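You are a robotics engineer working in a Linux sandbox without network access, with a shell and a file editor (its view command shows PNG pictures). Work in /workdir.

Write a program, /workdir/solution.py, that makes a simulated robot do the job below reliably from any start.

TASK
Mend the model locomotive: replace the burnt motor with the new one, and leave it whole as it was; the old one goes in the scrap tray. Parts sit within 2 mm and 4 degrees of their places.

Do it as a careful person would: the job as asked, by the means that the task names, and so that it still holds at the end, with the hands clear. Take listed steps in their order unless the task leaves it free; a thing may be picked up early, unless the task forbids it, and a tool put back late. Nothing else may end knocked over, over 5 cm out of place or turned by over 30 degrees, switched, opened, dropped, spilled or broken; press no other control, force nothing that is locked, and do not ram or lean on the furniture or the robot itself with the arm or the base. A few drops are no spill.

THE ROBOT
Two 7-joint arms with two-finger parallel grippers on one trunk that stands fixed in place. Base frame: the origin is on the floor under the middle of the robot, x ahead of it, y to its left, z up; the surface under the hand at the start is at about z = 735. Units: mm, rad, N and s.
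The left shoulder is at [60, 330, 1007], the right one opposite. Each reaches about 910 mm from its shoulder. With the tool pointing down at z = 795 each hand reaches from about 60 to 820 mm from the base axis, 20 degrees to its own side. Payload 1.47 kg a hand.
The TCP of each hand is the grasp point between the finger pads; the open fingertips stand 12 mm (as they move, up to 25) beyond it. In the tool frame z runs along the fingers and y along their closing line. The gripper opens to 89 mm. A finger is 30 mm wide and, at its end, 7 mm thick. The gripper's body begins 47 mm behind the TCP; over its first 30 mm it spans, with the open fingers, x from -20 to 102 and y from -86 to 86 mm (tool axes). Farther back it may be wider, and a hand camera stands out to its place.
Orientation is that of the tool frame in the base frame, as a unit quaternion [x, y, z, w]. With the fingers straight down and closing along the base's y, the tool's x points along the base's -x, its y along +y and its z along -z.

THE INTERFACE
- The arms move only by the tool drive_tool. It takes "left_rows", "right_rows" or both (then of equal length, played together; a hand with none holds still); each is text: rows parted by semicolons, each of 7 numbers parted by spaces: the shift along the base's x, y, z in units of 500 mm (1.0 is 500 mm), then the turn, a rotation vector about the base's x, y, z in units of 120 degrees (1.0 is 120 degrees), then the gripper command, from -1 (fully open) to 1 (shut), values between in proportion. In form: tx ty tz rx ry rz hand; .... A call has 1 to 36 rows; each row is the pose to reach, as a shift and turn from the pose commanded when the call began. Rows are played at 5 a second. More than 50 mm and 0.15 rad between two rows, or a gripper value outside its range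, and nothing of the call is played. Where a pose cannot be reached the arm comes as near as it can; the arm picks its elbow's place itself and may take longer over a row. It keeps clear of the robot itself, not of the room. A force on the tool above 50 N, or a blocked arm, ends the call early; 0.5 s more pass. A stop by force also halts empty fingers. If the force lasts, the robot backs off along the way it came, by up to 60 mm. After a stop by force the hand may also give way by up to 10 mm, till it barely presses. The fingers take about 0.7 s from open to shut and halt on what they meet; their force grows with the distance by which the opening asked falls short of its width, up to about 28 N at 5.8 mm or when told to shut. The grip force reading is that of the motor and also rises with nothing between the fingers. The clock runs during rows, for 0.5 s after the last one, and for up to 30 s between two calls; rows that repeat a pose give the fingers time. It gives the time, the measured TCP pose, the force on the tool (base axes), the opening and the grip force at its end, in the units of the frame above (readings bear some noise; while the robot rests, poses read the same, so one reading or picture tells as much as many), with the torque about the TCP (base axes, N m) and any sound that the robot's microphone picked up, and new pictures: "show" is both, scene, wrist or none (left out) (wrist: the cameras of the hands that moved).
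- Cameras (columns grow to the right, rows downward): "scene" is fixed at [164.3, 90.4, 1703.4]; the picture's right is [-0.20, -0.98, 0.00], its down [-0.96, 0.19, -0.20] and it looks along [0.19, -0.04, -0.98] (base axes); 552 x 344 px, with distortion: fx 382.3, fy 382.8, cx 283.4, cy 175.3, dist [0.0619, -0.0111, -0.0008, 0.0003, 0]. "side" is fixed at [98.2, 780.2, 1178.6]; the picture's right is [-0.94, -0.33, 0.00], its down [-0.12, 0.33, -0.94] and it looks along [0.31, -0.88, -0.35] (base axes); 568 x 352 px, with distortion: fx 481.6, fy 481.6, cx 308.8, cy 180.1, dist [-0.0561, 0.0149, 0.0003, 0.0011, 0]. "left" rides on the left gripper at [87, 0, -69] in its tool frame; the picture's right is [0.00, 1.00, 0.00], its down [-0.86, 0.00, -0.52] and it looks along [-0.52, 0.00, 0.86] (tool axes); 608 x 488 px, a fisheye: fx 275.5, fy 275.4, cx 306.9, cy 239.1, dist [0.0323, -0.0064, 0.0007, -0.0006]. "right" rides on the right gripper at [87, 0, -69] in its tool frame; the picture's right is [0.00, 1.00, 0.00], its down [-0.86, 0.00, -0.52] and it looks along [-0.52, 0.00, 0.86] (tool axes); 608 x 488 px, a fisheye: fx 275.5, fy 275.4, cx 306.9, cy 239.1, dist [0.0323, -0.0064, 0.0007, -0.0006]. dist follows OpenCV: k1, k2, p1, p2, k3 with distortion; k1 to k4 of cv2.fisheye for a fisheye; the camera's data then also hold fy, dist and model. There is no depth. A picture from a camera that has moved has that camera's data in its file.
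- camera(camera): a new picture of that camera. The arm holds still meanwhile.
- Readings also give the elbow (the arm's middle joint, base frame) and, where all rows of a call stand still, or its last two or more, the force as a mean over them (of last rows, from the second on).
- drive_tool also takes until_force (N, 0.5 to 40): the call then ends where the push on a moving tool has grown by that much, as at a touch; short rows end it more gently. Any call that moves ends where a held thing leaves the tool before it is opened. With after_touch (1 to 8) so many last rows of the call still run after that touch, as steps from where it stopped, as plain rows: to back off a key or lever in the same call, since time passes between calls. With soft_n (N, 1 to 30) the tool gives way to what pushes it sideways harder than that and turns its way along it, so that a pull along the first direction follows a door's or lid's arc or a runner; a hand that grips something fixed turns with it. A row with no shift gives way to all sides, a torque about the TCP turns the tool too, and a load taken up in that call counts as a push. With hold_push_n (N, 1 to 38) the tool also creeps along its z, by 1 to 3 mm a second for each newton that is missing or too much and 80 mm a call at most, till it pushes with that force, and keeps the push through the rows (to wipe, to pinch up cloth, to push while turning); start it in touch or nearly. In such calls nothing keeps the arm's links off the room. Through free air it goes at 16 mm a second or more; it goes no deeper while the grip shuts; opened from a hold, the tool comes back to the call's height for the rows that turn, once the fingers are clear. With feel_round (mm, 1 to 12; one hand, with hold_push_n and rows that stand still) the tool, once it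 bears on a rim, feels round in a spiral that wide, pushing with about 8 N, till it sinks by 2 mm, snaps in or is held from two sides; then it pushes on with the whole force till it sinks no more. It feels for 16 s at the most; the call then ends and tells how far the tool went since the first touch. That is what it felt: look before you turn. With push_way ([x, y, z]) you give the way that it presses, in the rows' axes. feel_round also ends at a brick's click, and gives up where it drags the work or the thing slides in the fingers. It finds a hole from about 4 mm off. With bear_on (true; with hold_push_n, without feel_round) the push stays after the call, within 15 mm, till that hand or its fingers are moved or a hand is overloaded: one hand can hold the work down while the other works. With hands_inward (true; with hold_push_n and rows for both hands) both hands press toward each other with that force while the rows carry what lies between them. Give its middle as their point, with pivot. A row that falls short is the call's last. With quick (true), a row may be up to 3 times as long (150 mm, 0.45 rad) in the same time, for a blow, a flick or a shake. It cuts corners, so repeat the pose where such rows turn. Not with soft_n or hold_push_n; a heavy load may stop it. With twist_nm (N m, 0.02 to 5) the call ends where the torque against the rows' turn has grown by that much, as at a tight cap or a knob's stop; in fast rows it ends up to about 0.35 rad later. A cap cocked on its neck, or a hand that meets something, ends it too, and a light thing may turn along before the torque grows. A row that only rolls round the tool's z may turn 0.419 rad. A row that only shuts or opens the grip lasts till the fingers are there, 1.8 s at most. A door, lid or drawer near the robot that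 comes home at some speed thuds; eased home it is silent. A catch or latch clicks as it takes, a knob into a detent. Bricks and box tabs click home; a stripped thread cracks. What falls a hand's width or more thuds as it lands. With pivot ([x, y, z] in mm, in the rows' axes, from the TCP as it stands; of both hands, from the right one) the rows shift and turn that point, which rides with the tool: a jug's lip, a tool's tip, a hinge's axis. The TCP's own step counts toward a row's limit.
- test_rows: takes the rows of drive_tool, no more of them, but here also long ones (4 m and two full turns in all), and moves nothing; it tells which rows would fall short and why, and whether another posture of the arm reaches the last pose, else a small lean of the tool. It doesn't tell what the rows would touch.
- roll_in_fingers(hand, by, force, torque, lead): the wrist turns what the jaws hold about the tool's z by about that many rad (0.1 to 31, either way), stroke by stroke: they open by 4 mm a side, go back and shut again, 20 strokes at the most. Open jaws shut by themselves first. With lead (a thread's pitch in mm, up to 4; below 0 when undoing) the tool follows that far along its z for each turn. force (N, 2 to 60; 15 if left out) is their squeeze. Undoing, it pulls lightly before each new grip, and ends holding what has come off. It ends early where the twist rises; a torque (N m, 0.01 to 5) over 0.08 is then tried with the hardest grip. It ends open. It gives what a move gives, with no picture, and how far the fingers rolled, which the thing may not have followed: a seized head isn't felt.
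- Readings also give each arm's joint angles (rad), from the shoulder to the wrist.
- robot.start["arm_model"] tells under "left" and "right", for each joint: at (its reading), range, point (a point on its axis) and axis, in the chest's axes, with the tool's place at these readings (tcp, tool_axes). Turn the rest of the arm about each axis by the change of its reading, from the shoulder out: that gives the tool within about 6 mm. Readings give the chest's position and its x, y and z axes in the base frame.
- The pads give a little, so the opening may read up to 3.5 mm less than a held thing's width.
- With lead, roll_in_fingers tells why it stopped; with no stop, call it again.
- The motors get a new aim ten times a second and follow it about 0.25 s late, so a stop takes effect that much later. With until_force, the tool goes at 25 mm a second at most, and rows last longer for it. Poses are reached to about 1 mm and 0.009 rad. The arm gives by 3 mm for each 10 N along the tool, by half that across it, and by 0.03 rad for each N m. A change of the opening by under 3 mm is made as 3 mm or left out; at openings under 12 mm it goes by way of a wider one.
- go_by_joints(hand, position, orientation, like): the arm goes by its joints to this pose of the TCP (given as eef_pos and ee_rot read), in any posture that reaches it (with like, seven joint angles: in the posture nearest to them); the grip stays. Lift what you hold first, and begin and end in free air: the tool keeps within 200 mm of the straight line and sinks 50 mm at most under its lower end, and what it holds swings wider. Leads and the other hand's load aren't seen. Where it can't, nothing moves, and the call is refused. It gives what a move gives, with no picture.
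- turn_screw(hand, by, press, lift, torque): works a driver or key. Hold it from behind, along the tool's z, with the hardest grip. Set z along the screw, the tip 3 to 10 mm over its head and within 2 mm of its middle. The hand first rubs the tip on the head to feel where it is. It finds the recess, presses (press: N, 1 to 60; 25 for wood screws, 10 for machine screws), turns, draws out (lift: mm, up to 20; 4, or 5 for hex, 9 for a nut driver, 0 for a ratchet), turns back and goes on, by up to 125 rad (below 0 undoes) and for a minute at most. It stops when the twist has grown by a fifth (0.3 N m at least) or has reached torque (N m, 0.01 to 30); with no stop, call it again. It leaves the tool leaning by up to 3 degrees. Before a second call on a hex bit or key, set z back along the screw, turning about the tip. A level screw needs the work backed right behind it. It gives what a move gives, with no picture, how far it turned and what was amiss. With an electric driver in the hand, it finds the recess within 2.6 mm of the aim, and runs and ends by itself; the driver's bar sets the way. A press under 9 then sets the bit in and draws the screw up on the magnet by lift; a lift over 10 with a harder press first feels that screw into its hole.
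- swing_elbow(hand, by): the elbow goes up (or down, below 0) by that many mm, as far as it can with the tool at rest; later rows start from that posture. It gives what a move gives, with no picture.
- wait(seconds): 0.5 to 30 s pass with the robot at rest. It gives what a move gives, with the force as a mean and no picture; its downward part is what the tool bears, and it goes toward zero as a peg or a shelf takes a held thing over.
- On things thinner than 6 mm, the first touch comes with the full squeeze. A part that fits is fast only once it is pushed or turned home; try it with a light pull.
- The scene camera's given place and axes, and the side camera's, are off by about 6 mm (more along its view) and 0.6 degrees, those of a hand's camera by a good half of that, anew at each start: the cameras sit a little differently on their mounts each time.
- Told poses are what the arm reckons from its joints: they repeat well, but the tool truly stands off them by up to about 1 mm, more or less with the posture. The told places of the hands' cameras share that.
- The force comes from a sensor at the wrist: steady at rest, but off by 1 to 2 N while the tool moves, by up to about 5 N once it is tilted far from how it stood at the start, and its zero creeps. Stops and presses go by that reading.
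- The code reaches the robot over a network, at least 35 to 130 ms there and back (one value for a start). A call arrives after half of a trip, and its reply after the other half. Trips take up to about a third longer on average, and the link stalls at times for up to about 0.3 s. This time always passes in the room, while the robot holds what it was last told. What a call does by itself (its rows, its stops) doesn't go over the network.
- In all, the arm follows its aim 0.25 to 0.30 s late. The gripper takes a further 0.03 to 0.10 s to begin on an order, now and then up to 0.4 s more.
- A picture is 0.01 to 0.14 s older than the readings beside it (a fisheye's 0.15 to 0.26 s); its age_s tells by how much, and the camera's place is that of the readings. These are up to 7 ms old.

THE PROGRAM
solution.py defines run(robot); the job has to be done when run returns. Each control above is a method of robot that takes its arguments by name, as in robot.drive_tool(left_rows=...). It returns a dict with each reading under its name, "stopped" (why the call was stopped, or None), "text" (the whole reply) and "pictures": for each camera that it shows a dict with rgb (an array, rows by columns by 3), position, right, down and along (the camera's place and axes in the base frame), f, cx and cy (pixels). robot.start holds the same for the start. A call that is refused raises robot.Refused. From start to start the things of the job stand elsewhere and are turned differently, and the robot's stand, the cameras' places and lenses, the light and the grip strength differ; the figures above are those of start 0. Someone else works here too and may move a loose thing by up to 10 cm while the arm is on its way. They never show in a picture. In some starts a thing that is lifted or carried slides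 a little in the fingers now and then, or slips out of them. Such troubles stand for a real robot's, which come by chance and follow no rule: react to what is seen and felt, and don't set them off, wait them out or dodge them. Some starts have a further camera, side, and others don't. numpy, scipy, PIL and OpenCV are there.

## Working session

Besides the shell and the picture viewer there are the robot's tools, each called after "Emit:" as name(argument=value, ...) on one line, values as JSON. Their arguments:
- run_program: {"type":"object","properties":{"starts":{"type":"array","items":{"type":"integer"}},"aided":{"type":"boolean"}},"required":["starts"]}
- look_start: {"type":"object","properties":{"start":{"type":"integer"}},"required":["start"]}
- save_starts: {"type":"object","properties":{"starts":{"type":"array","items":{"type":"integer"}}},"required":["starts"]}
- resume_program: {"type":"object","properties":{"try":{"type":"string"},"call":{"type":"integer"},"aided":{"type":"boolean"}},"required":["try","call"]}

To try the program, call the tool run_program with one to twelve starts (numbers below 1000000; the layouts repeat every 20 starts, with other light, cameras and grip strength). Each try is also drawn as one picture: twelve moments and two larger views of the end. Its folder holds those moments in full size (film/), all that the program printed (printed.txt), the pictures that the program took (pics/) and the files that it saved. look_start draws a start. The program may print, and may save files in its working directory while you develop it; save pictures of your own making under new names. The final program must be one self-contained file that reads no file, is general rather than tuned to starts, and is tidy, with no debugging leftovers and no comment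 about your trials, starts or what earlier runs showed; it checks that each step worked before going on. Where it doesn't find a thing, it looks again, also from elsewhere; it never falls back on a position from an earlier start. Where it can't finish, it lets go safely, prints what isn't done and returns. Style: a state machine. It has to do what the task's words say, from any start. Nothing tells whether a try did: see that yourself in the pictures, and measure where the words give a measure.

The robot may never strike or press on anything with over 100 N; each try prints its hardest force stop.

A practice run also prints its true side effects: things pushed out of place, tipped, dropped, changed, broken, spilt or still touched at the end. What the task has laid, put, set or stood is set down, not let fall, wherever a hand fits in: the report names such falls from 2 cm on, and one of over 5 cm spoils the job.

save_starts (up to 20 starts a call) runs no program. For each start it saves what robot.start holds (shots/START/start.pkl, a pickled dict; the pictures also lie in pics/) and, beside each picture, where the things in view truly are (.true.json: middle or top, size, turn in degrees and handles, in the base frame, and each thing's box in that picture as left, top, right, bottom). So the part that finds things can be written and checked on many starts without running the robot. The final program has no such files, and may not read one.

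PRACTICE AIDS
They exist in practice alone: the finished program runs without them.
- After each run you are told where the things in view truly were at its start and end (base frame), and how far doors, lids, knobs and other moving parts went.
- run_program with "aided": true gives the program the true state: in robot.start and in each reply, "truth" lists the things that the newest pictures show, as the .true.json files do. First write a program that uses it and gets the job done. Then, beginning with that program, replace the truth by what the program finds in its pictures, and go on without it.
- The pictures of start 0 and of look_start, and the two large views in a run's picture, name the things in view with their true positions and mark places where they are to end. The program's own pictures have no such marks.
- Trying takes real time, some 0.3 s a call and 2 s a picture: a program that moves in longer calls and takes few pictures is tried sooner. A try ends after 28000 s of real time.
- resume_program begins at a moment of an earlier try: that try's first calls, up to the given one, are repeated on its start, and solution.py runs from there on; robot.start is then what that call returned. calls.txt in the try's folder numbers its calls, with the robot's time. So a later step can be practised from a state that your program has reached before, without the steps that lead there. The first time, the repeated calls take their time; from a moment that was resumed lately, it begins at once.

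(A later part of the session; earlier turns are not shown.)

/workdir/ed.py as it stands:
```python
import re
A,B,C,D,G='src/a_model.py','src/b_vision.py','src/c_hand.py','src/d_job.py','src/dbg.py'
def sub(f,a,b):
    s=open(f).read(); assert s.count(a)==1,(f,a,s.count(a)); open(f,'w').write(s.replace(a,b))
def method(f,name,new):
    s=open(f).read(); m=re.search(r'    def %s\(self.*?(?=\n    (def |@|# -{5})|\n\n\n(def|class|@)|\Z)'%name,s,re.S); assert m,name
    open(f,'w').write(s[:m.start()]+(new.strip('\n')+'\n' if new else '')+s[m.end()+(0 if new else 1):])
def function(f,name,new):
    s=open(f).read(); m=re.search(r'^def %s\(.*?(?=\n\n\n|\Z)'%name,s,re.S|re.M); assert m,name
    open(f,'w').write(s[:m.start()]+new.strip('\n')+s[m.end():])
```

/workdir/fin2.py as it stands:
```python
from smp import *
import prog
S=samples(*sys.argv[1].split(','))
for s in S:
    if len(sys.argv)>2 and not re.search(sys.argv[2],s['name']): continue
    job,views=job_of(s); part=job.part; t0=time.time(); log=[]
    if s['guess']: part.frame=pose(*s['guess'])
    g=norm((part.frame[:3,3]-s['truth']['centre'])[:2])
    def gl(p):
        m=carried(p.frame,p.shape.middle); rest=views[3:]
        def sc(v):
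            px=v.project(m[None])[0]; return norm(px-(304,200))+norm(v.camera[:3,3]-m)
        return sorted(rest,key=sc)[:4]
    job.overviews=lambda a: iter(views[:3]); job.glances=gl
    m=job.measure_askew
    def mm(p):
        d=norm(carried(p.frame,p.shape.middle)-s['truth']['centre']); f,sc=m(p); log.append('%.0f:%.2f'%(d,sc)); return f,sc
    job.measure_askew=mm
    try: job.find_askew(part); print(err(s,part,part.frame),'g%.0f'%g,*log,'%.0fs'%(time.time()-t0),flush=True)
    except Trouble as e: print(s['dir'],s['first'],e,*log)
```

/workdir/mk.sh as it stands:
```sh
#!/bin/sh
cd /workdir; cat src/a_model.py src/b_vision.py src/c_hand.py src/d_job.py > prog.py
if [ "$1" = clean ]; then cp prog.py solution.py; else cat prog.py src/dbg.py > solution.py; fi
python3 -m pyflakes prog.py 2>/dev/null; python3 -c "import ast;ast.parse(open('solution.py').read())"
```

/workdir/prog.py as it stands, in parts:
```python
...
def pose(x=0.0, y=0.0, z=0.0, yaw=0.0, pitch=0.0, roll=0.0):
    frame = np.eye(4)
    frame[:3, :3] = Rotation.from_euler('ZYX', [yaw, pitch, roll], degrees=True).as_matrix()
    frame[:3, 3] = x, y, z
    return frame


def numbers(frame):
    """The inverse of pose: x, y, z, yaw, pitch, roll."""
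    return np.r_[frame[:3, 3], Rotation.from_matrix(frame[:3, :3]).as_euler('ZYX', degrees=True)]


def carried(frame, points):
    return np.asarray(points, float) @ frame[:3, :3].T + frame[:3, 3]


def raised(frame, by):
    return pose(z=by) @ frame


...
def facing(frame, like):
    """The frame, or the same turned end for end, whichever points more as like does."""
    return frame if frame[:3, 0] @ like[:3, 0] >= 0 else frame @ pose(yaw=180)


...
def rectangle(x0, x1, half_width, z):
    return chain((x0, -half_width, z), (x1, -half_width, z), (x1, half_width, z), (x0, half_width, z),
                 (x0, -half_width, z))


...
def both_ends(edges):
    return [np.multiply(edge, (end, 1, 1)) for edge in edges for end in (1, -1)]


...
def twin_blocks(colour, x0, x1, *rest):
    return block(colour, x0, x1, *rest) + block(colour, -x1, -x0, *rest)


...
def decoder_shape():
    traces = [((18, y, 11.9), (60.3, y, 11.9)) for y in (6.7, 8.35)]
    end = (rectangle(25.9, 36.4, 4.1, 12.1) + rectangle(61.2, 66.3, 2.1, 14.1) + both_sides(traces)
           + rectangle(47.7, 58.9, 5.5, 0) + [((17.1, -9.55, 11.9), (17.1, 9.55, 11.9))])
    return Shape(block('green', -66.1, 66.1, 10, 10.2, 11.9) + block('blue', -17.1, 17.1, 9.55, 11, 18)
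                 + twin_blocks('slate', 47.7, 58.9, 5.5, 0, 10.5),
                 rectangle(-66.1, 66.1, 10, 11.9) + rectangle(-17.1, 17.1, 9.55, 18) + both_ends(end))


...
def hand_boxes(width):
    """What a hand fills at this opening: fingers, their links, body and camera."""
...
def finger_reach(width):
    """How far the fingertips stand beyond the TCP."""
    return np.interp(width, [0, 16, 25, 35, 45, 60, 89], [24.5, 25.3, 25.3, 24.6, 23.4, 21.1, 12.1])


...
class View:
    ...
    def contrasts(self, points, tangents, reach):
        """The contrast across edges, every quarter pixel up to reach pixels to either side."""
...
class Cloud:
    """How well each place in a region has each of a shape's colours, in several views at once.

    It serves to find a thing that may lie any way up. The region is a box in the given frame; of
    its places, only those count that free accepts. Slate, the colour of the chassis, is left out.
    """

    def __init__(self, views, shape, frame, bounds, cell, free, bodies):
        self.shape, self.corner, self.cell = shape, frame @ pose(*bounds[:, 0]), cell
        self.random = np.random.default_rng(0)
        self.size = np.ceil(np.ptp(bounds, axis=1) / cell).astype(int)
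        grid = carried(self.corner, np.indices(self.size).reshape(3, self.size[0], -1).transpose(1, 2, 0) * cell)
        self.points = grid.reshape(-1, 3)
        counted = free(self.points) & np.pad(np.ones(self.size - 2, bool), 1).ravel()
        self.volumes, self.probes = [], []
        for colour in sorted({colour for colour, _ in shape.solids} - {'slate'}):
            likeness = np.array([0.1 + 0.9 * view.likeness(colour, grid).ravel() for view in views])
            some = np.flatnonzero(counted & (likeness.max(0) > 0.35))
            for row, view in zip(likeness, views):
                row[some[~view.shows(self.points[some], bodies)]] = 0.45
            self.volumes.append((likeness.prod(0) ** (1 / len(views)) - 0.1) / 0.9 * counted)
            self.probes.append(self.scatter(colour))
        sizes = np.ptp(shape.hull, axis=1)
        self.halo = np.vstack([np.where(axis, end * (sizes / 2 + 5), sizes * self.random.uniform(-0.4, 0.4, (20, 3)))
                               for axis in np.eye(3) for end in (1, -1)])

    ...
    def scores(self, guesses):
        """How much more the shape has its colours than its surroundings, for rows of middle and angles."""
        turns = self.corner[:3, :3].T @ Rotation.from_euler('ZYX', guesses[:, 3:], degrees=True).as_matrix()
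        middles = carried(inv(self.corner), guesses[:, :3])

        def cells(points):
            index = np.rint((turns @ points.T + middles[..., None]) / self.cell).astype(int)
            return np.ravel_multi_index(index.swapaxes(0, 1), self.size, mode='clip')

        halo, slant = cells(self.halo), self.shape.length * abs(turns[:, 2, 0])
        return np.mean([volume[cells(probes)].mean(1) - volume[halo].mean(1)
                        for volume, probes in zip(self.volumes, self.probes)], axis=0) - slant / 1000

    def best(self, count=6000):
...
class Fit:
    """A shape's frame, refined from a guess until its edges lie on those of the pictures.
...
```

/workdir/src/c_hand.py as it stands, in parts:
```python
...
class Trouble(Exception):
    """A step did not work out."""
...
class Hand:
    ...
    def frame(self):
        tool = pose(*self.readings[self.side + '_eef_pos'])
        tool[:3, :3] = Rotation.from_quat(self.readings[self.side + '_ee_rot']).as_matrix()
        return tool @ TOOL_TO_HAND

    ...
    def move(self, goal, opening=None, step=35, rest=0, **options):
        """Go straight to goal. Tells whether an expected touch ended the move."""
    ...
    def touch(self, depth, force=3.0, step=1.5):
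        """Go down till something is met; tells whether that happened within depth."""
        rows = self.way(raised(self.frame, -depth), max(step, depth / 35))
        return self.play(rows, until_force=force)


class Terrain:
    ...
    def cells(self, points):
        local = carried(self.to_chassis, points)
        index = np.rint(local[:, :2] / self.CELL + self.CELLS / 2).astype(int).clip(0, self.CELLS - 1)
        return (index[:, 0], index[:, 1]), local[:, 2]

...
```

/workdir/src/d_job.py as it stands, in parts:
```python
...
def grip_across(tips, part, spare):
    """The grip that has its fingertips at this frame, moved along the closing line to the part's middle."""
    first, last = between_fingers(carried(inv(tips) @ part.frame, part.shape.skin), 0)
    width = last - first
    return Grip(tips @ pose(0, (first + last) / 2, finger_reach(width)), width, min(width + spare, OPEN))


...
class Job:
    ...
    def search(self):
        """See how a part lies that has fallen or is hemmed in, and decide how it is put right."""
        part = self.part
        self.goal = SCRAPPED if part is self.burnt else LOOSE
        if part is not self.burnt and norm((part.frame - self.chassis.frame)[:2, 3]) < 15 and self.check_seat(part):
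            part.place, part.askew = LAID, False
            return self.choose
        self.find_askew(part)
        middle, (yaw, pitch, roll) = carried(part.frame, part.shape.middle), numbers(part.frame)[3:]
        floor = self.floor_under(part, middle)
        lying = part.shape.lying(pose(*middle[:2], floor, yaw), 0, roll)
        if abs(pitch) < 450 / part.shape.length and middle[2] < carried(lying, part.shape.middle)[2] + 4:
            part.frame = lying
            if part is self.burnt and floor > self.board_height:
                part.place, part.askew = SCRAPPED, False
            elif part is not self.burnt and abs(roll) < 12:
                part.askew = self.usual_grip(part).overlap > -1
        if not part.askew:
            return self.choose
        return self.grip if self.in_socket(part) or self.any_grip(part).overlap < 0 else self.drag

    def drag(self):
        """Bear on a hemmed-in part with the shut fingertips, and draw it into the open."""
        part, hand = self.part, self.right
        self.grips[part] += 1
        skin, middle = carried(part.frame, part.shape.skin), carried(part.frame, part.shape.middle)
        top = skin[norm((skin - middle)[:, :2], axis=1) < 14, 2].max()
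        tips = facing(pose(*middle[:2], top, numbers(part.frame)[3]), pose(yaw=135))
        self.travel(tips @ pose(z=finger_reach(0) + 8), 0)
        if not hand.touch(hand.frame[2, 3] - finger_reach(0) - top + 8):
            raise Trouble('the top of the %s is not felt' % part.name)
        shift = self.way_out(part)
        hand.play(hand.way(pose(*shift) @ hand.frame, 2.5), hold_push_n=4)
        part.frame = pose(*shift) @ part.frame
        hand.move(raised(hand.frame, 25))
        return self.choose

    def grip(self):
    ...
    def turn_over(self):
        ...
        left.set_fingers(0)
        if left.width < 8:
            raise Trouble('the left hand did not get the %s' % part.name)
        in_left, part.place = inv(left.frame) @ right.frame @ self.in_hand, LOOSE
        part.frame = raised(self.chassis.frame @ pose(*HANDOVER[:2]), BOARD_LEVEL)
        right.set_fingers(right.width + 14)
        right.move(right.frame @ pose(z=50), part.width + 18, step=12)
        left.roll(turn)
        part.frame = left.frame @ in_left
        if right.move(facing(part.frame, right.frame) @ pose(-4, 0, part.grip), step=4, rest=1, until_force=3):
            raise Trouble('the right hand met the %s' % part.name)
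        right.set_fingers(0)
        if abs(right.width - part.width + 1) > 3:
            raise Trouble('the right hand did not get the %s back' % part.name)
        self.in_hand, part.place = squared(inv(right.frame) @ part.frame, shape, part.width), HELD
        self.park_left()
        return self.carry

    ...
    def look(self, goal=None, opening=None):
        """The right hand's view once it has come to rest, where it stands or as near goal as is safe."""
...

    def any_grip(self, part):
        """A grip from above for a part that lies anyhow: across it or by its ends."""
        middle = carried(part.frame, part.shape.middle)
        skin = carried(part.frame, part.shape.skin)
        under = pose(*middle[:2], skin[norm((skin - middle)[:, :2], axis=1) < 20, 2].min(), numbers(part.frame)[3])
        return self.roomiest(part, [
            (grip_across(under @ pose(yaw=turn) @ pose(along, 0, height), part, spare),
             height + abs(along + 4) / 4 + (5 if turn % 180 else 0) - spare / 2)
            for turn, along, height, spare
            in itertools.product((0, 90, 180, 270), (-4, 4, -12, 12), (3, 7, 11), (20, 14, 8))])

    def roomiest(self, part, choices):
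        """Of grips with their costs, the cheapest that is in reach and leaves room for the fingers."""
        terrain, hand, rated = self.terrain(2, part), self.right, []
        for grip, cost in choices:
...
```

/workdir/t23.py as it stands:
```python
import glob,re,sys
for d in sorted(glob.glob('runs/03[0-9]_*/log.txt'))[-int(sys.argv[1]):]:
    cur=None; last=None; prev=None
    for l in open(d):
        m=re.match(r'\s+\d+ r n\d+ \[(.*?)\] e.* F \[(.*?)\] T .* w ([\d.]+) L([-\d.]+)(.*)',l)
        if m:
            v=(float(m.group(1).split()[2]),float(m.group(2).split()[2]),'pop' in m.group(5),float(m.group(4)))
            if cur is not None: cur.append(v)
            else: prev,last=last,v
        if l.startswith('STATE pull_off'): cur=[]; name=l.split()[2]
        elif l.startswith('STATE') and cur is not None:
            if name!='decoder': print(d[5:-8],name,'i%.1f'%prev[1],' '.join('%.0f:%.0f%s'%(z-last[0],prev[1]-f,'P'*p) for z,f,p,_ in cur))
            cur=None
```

View /workdir/m.png

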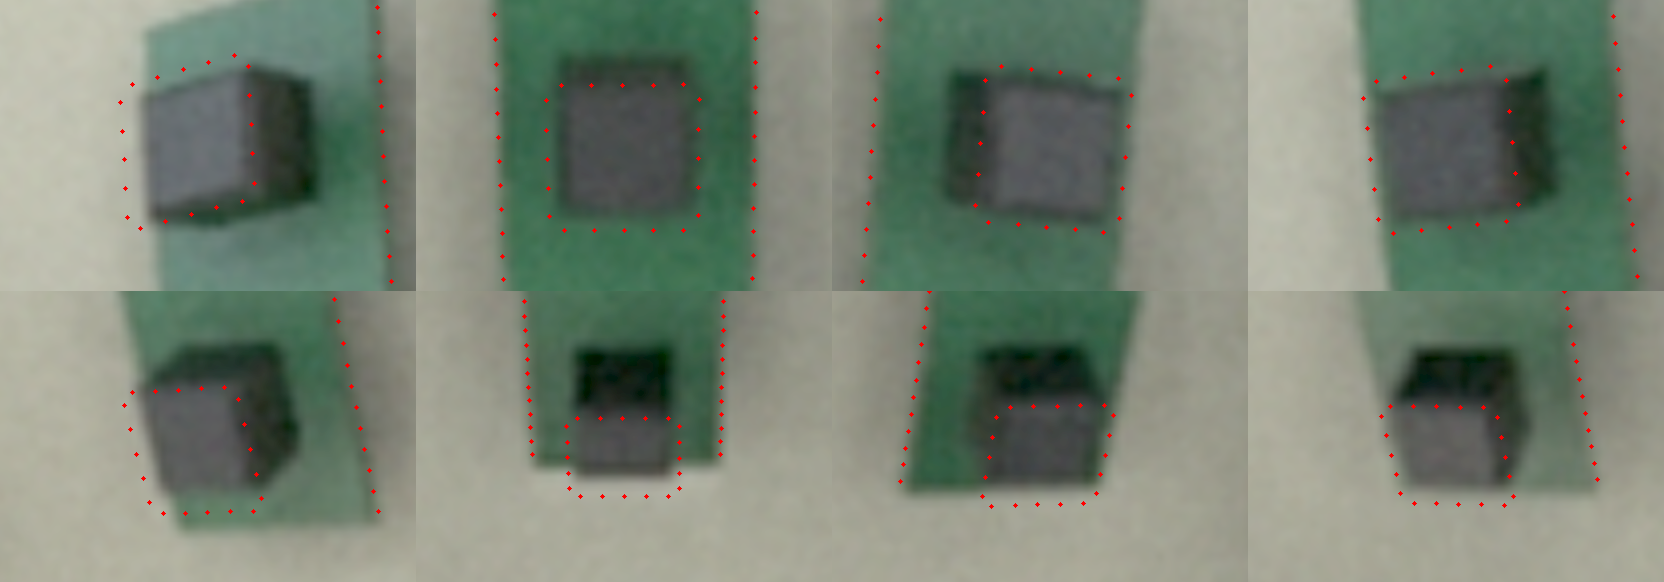

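```bash
cd /workdir && python3 - <<'E'
from ed import *
sub(A,"rectangle(47.7, 58.9, 5.5, 0) + [","rectangle(48.2, 58.2, 5, 0) + [")
sub(A,"twin_blocks('slate', 47.7, 58.9, 5.5, 0, 10.5),\n                 rectangle(-66.1, 66.1, 10, 11.9) + rectangle(-17.1, 17.1, 9.55, 18) + both_ends(end))",
 "twin_blocks('slate', 48.2, 58.2, 5, 0, 10.5),\n                 rectangle(-66.1, 66.1, 10, 11.9) + rectangle(-66.1, 66.1, 9.8, 10.2)\n                 + rectangle(-17.1, 17.1, 9.55, 18) + both_ends(end))")
sub(B,"- {'slate'}):","- {'slate', 'blue'}):")
sub(B,"accepts. Slate, the colour of the chassis, is left out.","accepts. Two colours are left out: slate, which the\n    chassis has too, and blue, which may be underneath.")
method(D,'any_grip','''
    def any_grip(self, part):
        """A grip from above for a part that lies anyhow: across it or by its ends."""
        middle = carried(part.frame, part.shape.middle)
        skin = carried(part.frame, part.shape.skin)
        levels = skin[norm((skin - middle)[:, :2], axis=1) < 20, 2]
        under = pose(*middle[:2], levels.min(), numbers(part.frame)[3])
        heights = [height for height in (3, 7, 11, 19, 27) if height < max(np.ptp(levels) - 8, 4)]
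        return self.roomiest(part, [
            (grip_across(under @ pose(yaw=turn) @ pose(along, 0, height), part, spare),
             height / 2 + abs(along + 4) / 4 + (8 if turn % 180 else 0) - spare / 2)
            for turn, along, height, spare
            in itertools.product((0, 90, 180, 270), (-4, 4, -12, 12), heights, (20, 14, 8))])
''')
sub(D,"""        if not hand.touch(hand.frame[2, 3] - finger_reach(0) - top + 8):
            raise Trouble('the top of the %s is not felt' % part.name)
""","""        above = hand.frame[2, 3]
        if not hand.touch(above - finger_reach(0) - skin[:, 2].min() + 3):
            raise Trouble('the top of the %s is not felt' % part.name)
""")
sub(D,"""        hand.move(raised(hand.frame, 25))
        return self.choose
""","""        hand.move(raised(hand.frame, above + 15 - hand.frame[2, 3]), step=12)
        return self.choose
""")
sub(D,"""        part.frame = left.frame @ in_left
        if right.move(facing(part.frame, right.frame) @ pose(-4, 0, part.grip), step=4, rest=1, until_force=3):
            raise Trouble('the right hand met the %s' % part.name)
""","""        fit = Fit([self.look()], shape, left.frame @ in_left, (4, 3, 6, 3, 10, 5), [(left.frame, hand_boxes(width))])
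        part.frame = fit.frame if fit.support > 0.5 else fit.guess
        if right.move(facing(part.frame, right.frame) @ pose(-4, 0, part.grip - 3), step=4, rest=1, until_force=3):
            raise Trouble('the right hand met the %s' % part.name)
""")
E
./mk.sh; (python3 fin2.py 036 'decoder' > o1.txt &  python3 fin2.py 038 'decoder' > o2.txt; wait); cat o1.txt o2.txt | cut -c12-
```

```text
 036/65:14  d[1 0 0] yaw  +0 pitch  +0 roll  +0 tilt   0/  0 g1 3:1.52 4s
 036/65:73  d[0 0 1] yaw  -0 pitch  +0 roll  -0 tilt   0/  0 g1 4:1.55 4s
 036/66:14  d[0 0 0] yaw  +0 pitch  +0 roll  +1 tilt   1/  0 g43 5:1.56 3s
 036/66:21  d[0 0 0] yaw  +1 pitch  -0 roll  +0 tilt   0/  0 g0 5:1.57 5s
 036/67:14  d[ 2 -1  1] yaw  +0 pitch  +0 roll -62 tilt  62/ 61 g44 7:1.30 8s
 036/67:21  d[ 1 -1  0] yaw  -0 pitch  +0 roll  +0 tilt   0/  0 g2 6:1.62 4s
 036/67:86  d[ 2 -1  1] yaw  -1 pitch  +0 roll-179 tilt 179/180 g45 6:1.61 6s
 036/67:93  d[2 0 1] yaw  -0 pitch  +0 roll+180 tilt 180/180 g2 6:1.67 7s
 036/67:100 d[1 0 0] yaw  +0 pitch  +0 roll  -0 tilt   0/  0 g1 6:1.60 3s
art72 34 the decoder is not to be found 11:0.88
art72 41 the decoder is not to be found
art72 48 the decoder is not to be found
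 038/72:55  d[-3  2 -2] yaw  +3 pitch  +4 roll -90 tilt  90/ 94 g23 21:0.91 13s
art72 62 the decoder is not to be found
 038/72:69  d[-2 -1 -1] yaw  -0 pitch  +1 roll -92 tilt  92/ 94 g16 11:1.02 9s
 038/72:76  d[-2  0 -1] yaw  -0 pitch  -0 roll -92 tilt  92/ 94 g7 8:1.15 8s
 038/72:91  d[-1  0 -1] yaw  +0 pitch  +0 roll  +1 tilt   1/  0 g1 6:1.41 4s
 038/72:146 d[-2  0  1] yaw  +0 pitch  +2 roll-180 tilt 178/180 g38 4:1.33 7s
 038/72:165 d[-2  1 -2] yaw  +1 pitch  +0 roll-179 tilt 179/180 g2 4:1.22 7s
 038/72:204 d[-1  1 -1] yaw  -0 pitch  +1 roll-180 tilt 179/180 g3 3:1.48 4s
 038/72:219 d[-1  0 -1] yaw  +0 pitch  +0 roll-180 tilt 180/180 g3 4:1.60 3s
 038/72:235 d[-2  1 -1] yaw  +0 pitch  +1 roll-179 tilt 179/180 g12 4:1.41 7s
 038/72:314 d[-2  0  0] yaw  +0 pitch  +1 roll-179 tilt 178/180 g2 6:1.40 6s
 038/72:353 d[-1  1 -1] yaw  -0 pitch  +0 roll-180 tilt 180/180 g1 3:1.48 3s
 038/72:364 d[-1  1 -1] yaw  +0 pitch  +1 roll-179 tilt 179/180 g2 2:1.72 3s
 038/72:383 d[-1  1 -1] yaw  +0 pitch  +0 roll  +0 tilt   1/  0 g2 4:1.48 2s
 038/73:27  d[0 0 0] yaw  +0 pitch  -0 roll -62 tilt  62/ 61 g22 5:1.34 5s
 038/73:34  d[0 0 1] yaw  +0 pitch  +0 roll  +1 tilt   1/  0 g1 5:1.51 3s
 038/73:78  d[0 1 0] yaw  -0 pitch  +0 roll  +0 tilt   0/  0 g1 2:1.58 3s
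 038/74:27  d[0 0 0] yaw  -0 pitch  +0 roll  +0 tilt   0/  0 g12 8:1.63 3s
 038/74:105 d[0 0 1] yaw  -1 pitch  +1 roll +61 tilt  61/ 61 g53 6:1.46 4s
 038/74:111 d[0 0 0] yaw  -0 pitch  +0 roll  +0 tilt   0/  0 g1 6:1.55 3s
 038/75:20  d[1 0 1] yaw  -0 pitch  +0 roll -61 tilt  61/ 61 g27 6:1.38 5s
 038/75:27  d[0 0 0] yaw  +0 pitch  -0 roll  +0 tilt   0/  0 g1 2:1.60 3s
 038/75:108 d[0 0 1] yaw  +0 pitch  +0 roll -61 tilt  61/ 61 g56 5:1.37 5s
 038/75:115 d[0 0 0] yaw  -0 pitch  +0 roll  +0 tilt   0/  0 g1 3:1.61 2s
```

```bash
cd /workdir && python3 - <<'E'
from ed import *
s=open(B).read()
if "- {'slate', 'blue'}):" in s:
    sub(B,"        for colour in sorted({colour for colour, _ in shape.solids} - {'slate', 'blue'}):","        self.colours = np.array(sorted({colour for colour, _ in shape.solids} - {'slate'}))\n        for colour in self.colours:")
    sub(B,"Two colours are left out: slate, which the\n    chassis has too, and blue, which may be underneath.","Slate, which the chassis has too, is left\n    out; blue, which may be underneath, counts only where it helps.")
    sub(B,"""        return np.mean([volume[cells(probes)].mean(1) - volume[halo].mean(1)
                        for volume, probes in zip(self.volumes, self.probes)], axis=0) - slant / 1000
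""","""        contrasts = np.array([volume[cells(probes)].mean(1) - volume[halo].mean(1)
                              for volume, probes in zip(self.volumes, self.probes)])
        return np.maximum(contrasts.mean(0), contrasts[self.colours != 'blue'].mean(0)) - slant / 1000
""")
E
./mk.sh; python3 fin2.py 038 'decoder' | cut -c12- | head -16
```

```text
 038/72:34  d[-1  1  0] yaw  +1 pitch  -0 roll -93 tilt  93/ 94 g56 5:1.01 9s
 038/72:41  d[-1  0 -1] yaw  +0 pitch  -1 roll -90 tilt  90/ 94 g55 3:1.07 9s
 038/72:48  d[-2  0 -1] yaw  +0 pitch  -0 roll -92 tilt  92/ 94 g21 4:1.04 10s
 038/72:55  d[-2  0 -1] yaw  +1 pitch  -0 roll -90 tilt  90/ 94 g23 4:1.08 10s
 038/72:62  d[-2  0 -1] yaw  -0 pitch  -0 roll -91 tilt  91/ 94 g21 5:1.14 11s
 038/72:69  d[-2  0 -1] yaw  -0 pitch  +0 roll -92 tilt  92/ 94 g16 4:1.12 10s
 038/72:76  d[-2  0 -1] yaw  +0 pitch  -0 roll -93 tilt  93/ 94 g7 11:1.14 10s
 038/72:91  d[-1  0 -1] yaw  +0 pitch  +0 roll  +1 tilt   1/  0 g1 6:1.51 6s
 038/72:146 d[-2  1 -1] yaw  +0 pitch  +1 roll+179 tilt 178/180 g38 2:1.33 11s
 038/72:165 d[-2  0  0] yaw  +1 pitch  +2 roll-178 tilt 177/180 g2 2:1.19 10s
 038/72:204 d[-1  1 -1] yaw  -0 pitch  +1 roll+179 tilt 179/180 g3 2:1.48 8s
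 038/72:219 d[-1  0  0] yaw  +0 pitch  +0 roll+179 tilt 179/180 g3 3:1.59 6s
 038/72:235 d[-2  1 -1] yaw  +0 pitch  +1 roll-179 tilt 179/180 g12 3:1.41 11s
 038/72:314 d[-2  0 -1] yaw  +0 pitch  +2 roll-177 tilt 177/180 g2 1:1.41 11s
 038/72:353 d[-1  1 -1] yaw  -0 pitch  +0 roll-179 tilt 179/180 g1 1:1.51 6s
 038/72:364 d[-1  1 -1] yaw  +0 pitch  +1 roll+180 tilt 179/180 g2 7:1.73 5s
```

```bash
cd /workdir && ./mk.sh && rm -rf old/src_039 && cp -r src old/src_039
```

```text
(no output)
```

Emit:
run_program(starts=[104,105,106,107,108,109,110,111])

```text
start 104: the program ran to its end; ended at 569 s after 366 calls; force stops 0; side effects: none; picture: runs/039_start104/film.png
truly, at the start (base frame, mm): new motor middle [334.0, -136.0, 754.0], turned 168.0 degrees; locomotive shell middle [400.0, 15.0, 790.0], turned -90.0 degrees; scrap tray top [285.0, 180.0, 748.0], turned -90.0 degrees; locomotive leaflet middle [617.0, 15.0, 877.0], turned -90.0 degrees; locomotive chassis middle [400.0, 15.0, 770.0], turned -90.0 degrees; scrap tray middle [285.0, 180.0, 756.0], turned -90.0 degrees; cream project board middle [460.0, 15.0, 749.0], turned -90.0 degrees; blue lead middle [490.0, 421.0, 737.0]; yellow lead middle [575.0, 421.0, 737.0]
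truly, at the end (base frame, mm): new motor middle [399.0, 14.0, 775.0], turned 90.0 degrees; locomotive shell middle [399.0, 14.0, 790.0], turned -90.0 degrees; burnt motor middle [286.0, 179.0, 758.0], turned -90.0 degrees; scrap tray top [285.0, 180.0, 748.0], turned -90.0 degrees; scrap tray middle [285.0, 180.0, 756.0], turned -90.0 degrees; blue lead middle [490.0, 421.0, 737.0]; locomotive chassis middle [399.0, 14.0, 770.0], turned -90.0 degrees; yellow lead middle [575.0, 421.0, 737.0]; cream project board middle [460.0, 15.0, 749.0], turned -90.0 degrees; blue plug middle [470.0, 574.0, 741.0], turned 180.0 degrees; blue plug middle [510.0, 574.0, 741.0], turned -180.0 degrees; yellow plug middle [555.0, 574.0, 741.0], turned -180.0 degrees; yellow plug middle [595.0, 574.0, 741.0], turned 180.0 degrees; locomotive leaflet middle [617.0, 15.0, 877.0], turned -90.0 degrees
The locomotive is mended.

start 105: the program ran to its end; ended at 651 s after 429 calls; force stops 0; side effects: none; picture: runs/039_start105/film.png
truly, at the start (base frame, mm): new motor middle [329.0, 25.0, 754.0], turned -43.0 degrees; locomotive shell middle [400.0, 15.0, 790.0], turned -90.0 degrees; scrap tray top [285.0, 180.0, 748.0], turned -90.0 degrees; locomotive leaflet middle [617.0, 15.0, 877.0], turned -90.0 degrees; locomotive chassis middle [400.0, 15.0, 770.0], turned -90.0 degrees; scrap tray middle [285.0, 180.0, 756.0], turned -90.0 degrees; cream project board middle [460.0, 15.0, 749.0], turned -90.0 degrees; blue lead middle [490.0, 421.0, 737.0]; yellow lead middle [575.0, 421.0, 737.0]
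truly, at the end (base frame, mm): new motor middle [399.0, 15.0, 775.0], turned -90.0 degrees; locomotive shell middle [399.0, 15.0, 790.0], turned -90.0 degrees; burnt motor middle [285.0, 180.0, 758.0], turned -90.0 degrees; scrap tray top [285.0, 180.0, 748.0], turned -90.0 degrees; scrap tray middle [285.0, 180.0, 756.0], turned -90.0 degrees; blue lead middle [490.0, 421.0, 737.0]; locomotive chassis middle [399.0, 15.0, 770.0], turned -90.0 degrees; yellow lead middle [575.0, 421.0, 737.0]; blue plug middle [470.0, 575.0, 741.0], turned -180.0 degrees; cream project board middle [460.0, 15.0, 749.0], turned -90.0 degrees; blue plug middle [510.0, 575.0, 741.0], turned -180.0 degrees; yellow plug middle [555.0, 575.0, 741.0], turned -180.0 degrees; yellow plug middle [595.0, 575.0, 741.0], turned -180.0 degrees; locomotive leaflet middle [617.0, 15.0, 877.0], turned -90.0 degrees
carry: the right hand was stopped: stopped in row 2 (right hand): the held thing left the tool; the commanded pose is now the measured one
The locomotive is mended.

start 106: the program ran to its end; ended at 556 s after 392 calls; force stops 0; side effects: none; picture: runs/039_start106/film.png
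truly, at the start (base frame, mm): new motor middle [437.0, -114.0, 754.0], turned 135.0 degrees; locomotive shell middle [450.0, 65.0, 790.0], turned -90.0 degrees; scrap tray top [358.0, 101.0, 748.0], turned -94.0 degrees; locomotive chassis middle [450.0, 65.0, 770.0], turned -90.0 degrees; locomotive leaflet middle [667.0, 65.0, 877.0], turned -90.0 degrees; cream project board middle [510.0, 65.0, 749.0], turned -90.0 degrees; scrap tray middle [358.0, 101.0, 756.0], turned -94.0 degrees
truly, at the end (base frame, mm): new motor middle [449.0, 66.0, 775.0], turned 89.0 degrees; locomotive shell middle [449.0, 66.0, 790.0], turned -90.0 degrees; burnt motor middle [358.0, 101.0, 758.0], turned -94.0 degrees; scrap tray top [358.0, 101.0, 748.0], turned -94.0 degrees; scrap tray middle [358.0, 101.0, 756.0], turned -94.0 degrees; locomotive chassis middle [449.0, 66.0, 770.0], turned -90.0 degrees; blue lead middle [540.0, 471.0, 737.0]; cream project board middle [510.0, 65.0, 749.0], turned -90.0 degrees; yellow lead middle [625.0, 471.0, 737.0]; blue plug middle [520.0, 625.0, 741.0], turned -180.0 degrees; locomotive leaflet middle [667.0, 65.0, 877.0], turned -90.0 degrees; blue plug middle [560.0, 625.0, 741.0], turned -180.0 degrees; yellow plug middle [605.0, 625.0, 741.0], turned -180.0 degrees; yellow plug middle [645.0, 625.0, 741.0], turned -180.0 degrees
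The locomotive is mended.

start 107: the program ran to its end; ended at 566 s after 388 calls; force stops 0; side effects: none; picture: runs/039_start107/film.png
truly, at the start (base frame, mm): new motor middle [395.0, -47.0, 754.0], turned 45.0 degrees; locomotive shell middle [450.0, 115.0, 790.0], turned -90.0 degrees; scrap tray top [335.0, 280.0, 748.0], turned -90.0 degrees; scrap tray middle [335.0, 280.0, 756.0], turned -90.0 degrees; locomotive chassis middle [450.0, 115.0, 770.0], turned -90.0 degrees; locomotive leaflet middle [667.0, 115.0, 877.0], turned -90.0 degrees; cream project board middle [510.0, 115.0, 749.0], turned -90.0 degrees; blue lead middle [540.0, 521.0, 737.0]; yellow lead middle [625.0, 521.0, 737.0]
truly, at the end (base frame, mm): new motor middle [449.0, 115.0, 775.0], turned -90.0 degrees; locomotive shell middle [449.0, 115.0, 790.0], turned -90.0 degrees; burnt motor middle [335.0, 280.0, 758.0], turned -90.0 degrees; scrap tray top [335.0, 280.0, 748.0], turned -90.0 degrees; scrap tray middle [335.0, 280.0, 756.0], turned -90.0 degrees; blue lead middle [540.0, 521.0, 737.0]; locomotive chassis middle [449.0, 115.0, 770.0], turned -90.0 degrees; yellow lead middle [625.0, 521.0, 737.0]; cream project board middle [510.0, 115.0, 749.0], turned -90.0 degrees; blue plug middle [520.0, 674.0, 741.0], turned 180.0 degrees; blue plug middle [560.0, 674.0, 741.0], turned -180.0 degrees; yellow plug middle [605.0, 674.0, 741.0], turned -180.0 degrees; yellow plug middle [645.0, 674.0, 741.0], turned 180.0 degrees; locomotive leaflet middle [667.0, 115.0, 877.0], turned -90.0 degrees
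The locomotive is mended.

start 108: the program ran to its end; ended at 760 s after 464 calls; force stops 0; side effects: none; picture: runs/039_start108/film.png
truly, at the start (base frame, mm): new motor middle [475.0, -118.0, 754.0], turned -59.0 degrees; locomotive shell middle [400.0, -85.0, 790.0], turned -90.0 degrees; scrap tray top [285.0, 80.0, 748.0], turned -90.0 degrees; locomotive leaflet middle [617.0, -85.0, 877.0], turned -90.0 degrees; locomotive chassis middle [400.0, -85.0, 770.0], turned -90.0 degrees; cream project board middle [460.0, -85.0, 749.0], turned -90.0 degrees; scrap tray middle [285.0, 80.0, 756.0], turned -90.0 degrees; blue lead middle [490.0, 321.0, 737.0]; yellow lead middle [575.0, 321.0, 737.0]
truly, at the end (base frame, mm): new motor middle [400.0, -85.0, 775.0], turned -89.0 degrees; locomotive shell middle [400.0, -86.0, 790.0], turned -90.0 degrees; burnt motor middle [261.0, 80.0, 758.0], turned 72.0 degrees; scrap tray top [261.0, 80.0, 748.0], turned -108.0 degrees; scrap tray middle [261.0, 80.0, 756.0], turned -108.0 degrees; blue lead middle [490.0, 321.0, 737.0]; locomotive chassis middle [400.0, -86.0, 770.0], turned -90.0 degrees; yellow lead middle [575.0, 321.0, 737.0]; blue plug middle [470.0, 475.0, 741.0], turned -180.0 degrees; cream project board middle [460.0, -85.0, 749.0], turned -90.0 degrees; blue plug middle [510.0, 475.0, 741.0], turned -180.0 degrees; yellow plug middle [555.0, 475.0, 741.0], turned -180.0 degrees; yellow plug middle [595.0, 475.0, 741.0], turned -180.0 degrees; locomotive leaflet middle [617.0, -85.0, 877.0], turned -90.0 degrees
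carry: the right hand was stopped: stopped in row 2 (right hand): the held thing left the tool; the commanded pose is now the measured one
carry: the right hand was stopped: stopped in row 11 (right hand): the held thing left the tool; the commanded pose is now the measured one
carry: the right hand was stopped: stopped in row 3 (right hand): the held thing left the tool; the commanded pose is now the measured one
The locomotive is mended.

start 109: the program ran to its end; ended at 606 s after 411 calls; force stops 1, the hardest at 50 N; side effects: none; picture: runs/039_start109/film.png
truly, at the start (base frame, mm): new motor middle [431.0, -14.0, 754.0], turned 41.0 degrees; locomotive shell middle [500.0, -35.0, 790.0], turned -90.0 degrees; scrap tray top [385.0, 130.0, 748.0], turned -90.0 degrees; scrap tray middle [385.0, 130.0, 756.0], turned -90.0 degrees; locomotive chassis middle [500.0, -35.0, 770.0], turned -90.0 degrees; locomotive leaflet middle [717.0, -35.0, 877.0], turned -90.0 degrees; cream project board middle [560.0, -35.0, 749.0], turned -90.0 degrees; blue lead middle [590.0, 371.0, 737.0]; yellow lead middle [675.0, 371.0, 737.0]
truly, at the end (base frame, mm): new motor middle [500.0, -36.0, 775.0], turned -89.0 degrees; locomotive shell middle [499.0, -36.0, 790.0], turned -90.0 degrees; burnt motor middle [386.0, 131.0, 758.0], turned -90.0 degrees; scrap tray top [385.0, 130.0, 748.0], turned -90.0 degrees; scrap tray middle [385.0, 130.0, 756.0], turned -90.0 degrees; blue lead middle [590.0, 371.0, 737.0]; locomotive chassis middle [500.0, -36.0, 770.0], turned -90.0 degrees; yellow lead middle [675.0, 371.0, 737.0]; cream project board middle [560.0, -35.0, 749.0], turned -90.0 degrees; blue plug middle [570.0, 525.0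, 741.0], turned -180.0 degrees; blue plug middle [610.0, 525.0, 741.0], turned -180.0 degrees; yellow plug middle [655.0, 525.0, 741.0], turned -180.0 degrees; yellow plug middle [695.0, 525.0, 741.0], turned -180.0 degrees; locomotive leaflet middle [717.0, -35.0, 877.0], turned -90.0 degrees
pull_off: the left hand was stopped: stopped in row 3 (left hand): the force on the tool passed its limit at 50 N (the readings are from after the stop); the commanded pose is now the measured one
The locomotive is mended.

start 110: the program ran to its end; ended at 610 s after 391 calls; force stops 0; side effects: none; picture: runs/039_start110/film.png
truly, at the start (base frame, mm): new motor middle [418.0, -178.0, 754.0], turned -132.0 degrees; locomotive shell middle [500.0, 15.0, 790.0], turned -90.0 degrees; scrap tray top [385.0, 180.0, 748.0], turned -90.0 degrees; locomotive chassis middle [500.0, 15.0, 770.0], turned -90.0 degrees; cream project board middle [560.0, 15.0, 749.0], turned -90.0 degrees; scrap tray middle [385.0, 180.0, 756.0], turned -90.0 degrees; locomotive leaflet middle [717.0, 15.0, 877.0], turned -90.0 degrees
truly, at the end (base frame, mm): new motor middle [499.0, 14.0, 775.0], turned -89.0 degrees; locomotive shell middle [499.0, 14.0, 790.0], turned -90.0 degrees; burnt motor middle [385.0, 180.0, 758.0], turned -89.0 degrees; scrap tray top [385.0, 180.0, 748.0], turned -90.0 degrees; scrap tray middle [385.0, 180.0, 756.0], turned -90.0 degrees; blue lead middle [590.0, 421.0, 737.0]; locomotive chassis middle [499.0, 14.0, 770.0], turned -90.0 degrees; yellow lead middle [675.0, 421.0, 737.0]; cream project board middle [560.0, 15.0, 749.0], turned -90.0 degrees; blue plug middle [570.0, 574.0, 741.0], turned 180.0 degrees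; blue plug middle [610.0, 574.0, 741.0], turned -180.0 degrees; yellow plug middle [655.0, 574.0, 741.0], turned -180.0 degrees; yellow plug middle [695.0, 574.0, 741.0], turned 180.0 degrees; locomotive leaflet middle [717.0, 15.0, 877.0], turned -90.0 degrees
The locomotive is mended.

start 111: the program ran to its end; ended at 558 s after 361 calls; force stops 0; side effects: none; picture: runs/039_start111/film.png
truly, at the start (base frame, mm): new motor middle [274.0, -115.0, 754.0], turned -126.0 degrees; locomotive shell middle [400.0, -35.0, 790.0], turned -90.0 degrees; scrap tray top [285.0, 130.0, 748.0], turned -90.0 degrees; scrap tray middle [285.0, 130.0, 756.0], turned -90.0 degrees; locomotive leaflet middle [617.0, -35.0, 877.0], turned -90.0 degrees; locomotive chassis middle [400.0, -35.0, 770.0], turned -90.0 degrees; cream project board middle [460.0, -35.0, 749.0], turned -90.0 degrees; blue lead middle [490.0, 371.0, 737.0]; yellow lead middle [575.0, 371.0, 737.0]
truly, at the end (base frame, mm): new motor middle [400.0, -35.0, 775.0], turned 91.0 degrees; locomotive shell middle [400.0, -35.0, 790.0], turned -89.0 degrees; burnt motor middle [286.0, 130.0, 758.0], turned -90.0 degrees; scrap tray top [285.0, 130.0, 748.0], turned -90.0 degrees; scrap tray middle [285.0, 130.0, 756.0], turned -90.0 degrees; blue lead middle [490.0, 371.0, 737.0]; locomotive chassis middle [400.0, -35.0, 770.0], turned -89.0 degrees; yellow lead middle [575.0, 371.0, 737.0]; cream project board middle [460.0, -35.0, 749.0], turned -90.0 degrees; blue plug middle [470.0, 525.0, 741.0], turned -180.0 degrees; blue plug middle [510.0, 525.0, 741.0], turned -180.0 degrees; yellow plug middle [555.0, 525.0, 741.0], turned -180.0 degrees; yellow plug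 middle [595.0, 525.0, 741.0], turned -180.0 degrees; locomotive leaflet middle [617.0, -35.0, 877.0], turned -90.0 degrees
The locomotive is mended.
```

```bash
cd /workdir; n=$(grep -n "passed its limit" runs/039_start109/log.txt | head -1 | cut -d: -f1); sed -n "$((n-24)),$((n+10))p" runs/039_start109/log.txt | sed -E 's/ T \[[^]]*\]//; s/ +/ /g' | cut -c1-150; grep -hE "STATE (search|drag|turn|recover)" runs/039_start108/log.txt | cut -c1-40; python3 t23.py 8
```

```text
 134 r n6 [ 499.9 -34.5 796.6 -269.3 0.2 0.1] e [-0.1 -0.7 -0.1 0.2 0.2 0.1] F [ 0.2 -0.2 0.2] w 27.5 L-0.9 until_force
 135 r n3 [ 499.8 -34.5 796.7 -269.3 0.2 0.1] e [0. 0.1 0.1 0. 0. 0. ] F [-0.1 -0.1 0.3] w 16.0 L-1.0 
STATE pull_off burnt motor t=224.6 J 0.7 0.4 -0.2 2.0 0.1 0.7 2.1 | -0.3 0.2 -0.1 2.1 1.0 1.5 -2.4 mount 
 136 l n8 [497.7 110.1 818.4 90.7 62. 0.2] e [ 0. 0.1 -0.5 0.1 -0. 0.1] F [ 0.7 1.6 -0.8] w 38.9 L-0.8 
 137 l n10 [498.5 29.1 799.7 90.7 62. 0.2] e [-0.7 0.1 1. 0.1 -0. 0.1] F [ 0.7 1.4 -0.9] w 38.9 L-0.9 until_force
 138 l n3 [498.6 29.2 799.7 90.7 62. 0.2] e [ 0. -0.1 0.1 -0. 0. -0. ] F [ 0.6 1.5 -1. ] w 25.6 L-1.0 
 139 l n3 [498.6 29.2 799.7 90.7 62. 0.2] e [ 0. -0. 0. -0. 0. -0.] F [ 0.9 1.5 -0.8] w 25.6 L-0.8 
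 140 l n3 [498.6 29.2 799.7 90.7 62. 0.2] e [ 0. 0.1 0. -0. 0. -0. ] F [ 0.8 1.5 -0.8] w 25.6 L-0.8 
 141 l n7 [499.3 29.4 793.5 90.7 62. 0.2] e [-3.3 -0.7 2. 0. 0. -0. ] F [ 0.7 1.7 -0.2] w 25.6 L-0.2 stopped in row 7 (left hand): the force on the to
 142 l n3 [499.3 29.4 793.4 90.8 62.2 0.2] e [-2.1 0. 1.1 0. 0.3 -0.1] F [-0.6 2.7 3.6] w 25.6 L3.6 
 143 l n3 [499.3 29.5 793.3 90.5 62.5 0. ] e [-2. -0.4 0.7 -0.1 0.2 0.1] F [-1.2 3.1 9.6] w 25.6 L9.6 
 144 r n3 [ 499.7 -34.6 796.6 -269.3 0.2 0. ] e [ 0. 0.1 -1. -0. 0. 0. ] F [ 1.7 0.8 -2.5] w 16.0 L9.5 
 145 r n3 [ 499.6 -35. 796.8 -269.4 0.2 0.1] e [-0.4 0.1 -0.8 -0.1 0.1 0.1] F [ 1.3 0.2 -5.1] w 16.0 L9.9 
 146 l n3 [499.2 29.2 793.3 90.2 62.6 -0.2] e [-1.5 -0.6 0.5 -0.2 0.1 0. ] F [-0.5 2.5 11. ] w 25.6 L11.0 
 147 r n3 [ 499.6 -35. 797.8 -269.4 0.3 0.2] e [-0.1 0.1 -0. 0. -0.1 0.1] F [ 0.9 0.5 -6.5] w 16.0 L11.9 
 148 l n3 [499.1 29.3 793.6 89.8 62.7 -0.7] e [-1.7 -0.5 0.4 -0.2 0.1 -0.2] F [ 0.2 2.2 14.3] w 26.0 L14.3 
 149 r n3 [ 499.4 -34.8 798.6 -269.2 0.3 0.2] e [ 0.3 0.3 -0.1 0. 0.2 0.2] F [ 1.5 1. -7.8] w 16.0 L15.1 
 150 l n3 [499. 29.4 793.7 89.6 62.9 -1. ] e [-1.3 -0.4 0.2 -0.1 0.2 -0.1] F [-1.3 3.2 18.5] w 26.0 L18.5 
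 151 r n3 [ 499.5 -34.8 798.8 -269.2 0.3 0. ] e [ 0.1 -0.1 -0.6 -0. 0.1 -0.1] F [ 1.6 0.4 -9.4] w 16.0 L18.8 
 152 r n3 [ 499.8 -34.6 800.7 -269.4 -0.2 -0. ] e [ 0.2 -0.3 0.9 -0.2 -0.5 -0. ] F [ 1.1 -0.1 -9.1] w 16.0 L20.0 
 153 r n3 [ 499.7 -34.7 801.7 -269.2 -0.2 -0. ] e [-0.1 0.1 0. 0.2 -0. 0. ] F [ 1.7 0.4 -10.2] w 16.0 L20.8 
 154 r n3 [ 499.5 -34.3 802.8 -269.2 -0.2 -0. ] e [ 0.4 0.2 0.1 -0. 0. -0. ] F [ 1.7 0.6 -10.6] w 16.0 L21.4 
 155 r n3 [ 499.3 -34.5 802.3 -269.4 0.3 0. ] e [-0.2 0.2 -1.5 -0.2 0.5 0. ] F [ 2.2 0.9 -13.2] w 16.0 L20.5 
 156 l n3 [499. 29.6 794.4 89.4 63.1 -1.1] e [-2.4 -0.9 0.2 -0.1 0.3 -0. ] F [-1.7 3.4 23.8] w 26.0 L23.8 
 157 l n3 [498.8 29.6 793.1 89.5 63.6 -1. ] e [-0.7 -0.6 -0.3 0.1 0.5 -0. ] F [0.7 2.2 0.8] w 25.6 L0.8 stopped in row 3 (left hand): the force on the
TROUBLE pull_off the left hand was stopped: stopped in row 3 (left hand): the force on the tool passed its limit at 50 N (the readings are from after 
STATE recover burnt motor t=256.3 J 0.7 0.4 -0.2 2.0 0.1 0.7 2.1 | 0.1 0.5 0.2 2.2 1.5 0.9 -2.6 mount 
 158 r n3 [ 499.2 -34.6 801.5 -269.4 0.2 0. ] e [-0.7 0.6 -2.2 0. 0. -0. ] F [-0.1 -0.1 -0.2] w 27.3 L0.2 
 159 l n2 [499.1 29.4 799.4 89.4 63.5 -1.1] e [-0.2 -0.3 -0. -0. 0. 0. ] F [ 0.8 1.2 -0.7] w 38.9 L-0.7 
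 160 l n5 [496.9 110.6 823.6 90. 61.7 -0.7] e [ 0.1 0.9 0. -0.3 -0.3 -0.1] F [ 0.7 1.6 -0.6] w 38.9 L-0.6 
 161 l n7 [496.1 300.5 943.6 91.2 62. 0.7] e [ 0. -0.3 -0.1 0.3 -0. 0.2] F [ 0.7 1.4 -0.9] w 44.7 L-0.9 
 162 r n3 [ 498.8 -34.6 836.8 -269.4 0.4 0.1] e [-0.1 0.6 0.2 0. 0.2 0.1] F [-0.1 -0.1 -0.2] w 27.3 L-0.7 
STATE survey burnt motor t=264.2 J 0.8 0.4 -0.2 2.0 0.1 0.8 2.1 | -0.3 0.2 -0.1 2.1 1.0 1.5 -2.4 mount [-1. -0.7 -3.3 0.1 -0.1 0.1]
 163 r n11 [ 499.5 -35.1 998. -269.4 0.4 0.1] e [-0.5 -0.7 -0.7 0. 0. -0. ] F [ 0. -0.3 -0.2] w 27.3 L-0.7 
 164 r n2 [ 480. -84.1 999. -269.2 0. -0.2] e [ 0.5 -0.3 0.3 0.2 0. -0.2] F [ 0.2 -0.3 -0.2] w 27.3 L-0.8 
STATE recover weight t=192.7 J 0.4 0.1 0
STATE search weight t=199.8 J 0.4 -0.3 0
STATE recover burnt motor t=292.8 J 0.6 
STATE search burnt motor t=301.2 J 0.4 -
STATE recover burnt motor t=348.4 J 0.5 
STATE search burnt motor t=356.3 J 0.4 -
STATE search burnt motor t=419.2 J 1.0 0
039_start104 shell i-0.1 0:-0 0:3 0:6 0:9 0:12 9:-3P
039_start104 burnt i-0.3 -0:3 0:5 1:5 4:5 5:1
039_start105 shell i0.4 0:3 0:6 0:9 3:3P
039_start105 burnt i-0.3 -0:3 -0:5 -0:9 1:8 3:8 4:6 8:0
039_start105 burnt i-0.2 -0:2 0:4 1:7 1:7 2:9 3:9 8:0
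039_start106 shell i-0.2 0:3 0:5 0:9 0:11 6:2
039_start106 burnt i-0.1 -0:1 -0:4 -0:6 -0:8 0:9 1:10 1:10 2:11 9:1
039_start107 shell i0.1 0:3 0:6 0:8 0:9 0:11 0:13 0:14 -0:16 10:0P
039_start107 burnt i0.5 -0:2 -0:5 -0:8 0:8 2:9 2:10 4:12 7:1
039_start108 shell i0.4 0:3 0:6 0:9 7:0P
039_start108 burnt i0.3 0:2 0:5 0:6 1:6 3:10 4:10 5:10 6:11 5:14 10:1
039_start109 shell i0.1 0:3 0:6 0:9 0:12 0:15 0:18 0:19 9:-3P
039_start109 burnt i0.2 -0:3 0:5 1:7 2:8 2:10 4:9 5:10 6:11 6:13
039_start109 burnt i0.2 -0:3 -0:6 -0:9 5:1
039_start110 shell i0.3 0:3 0:6 0:9 0:12 0:15 0:17 0:17 0:20 8:0P
039_start110 burnt i0.5 -0:3 -0:5 -0:8 0:12 2:11 2:12 7:1
039_start111 shell i0.4 0:3 0:6 -0:10 -0:12 -0:14 7:0P
039_start111 burnt i-0.1 -0:2 0:5 2:5 2:8 4:0
```

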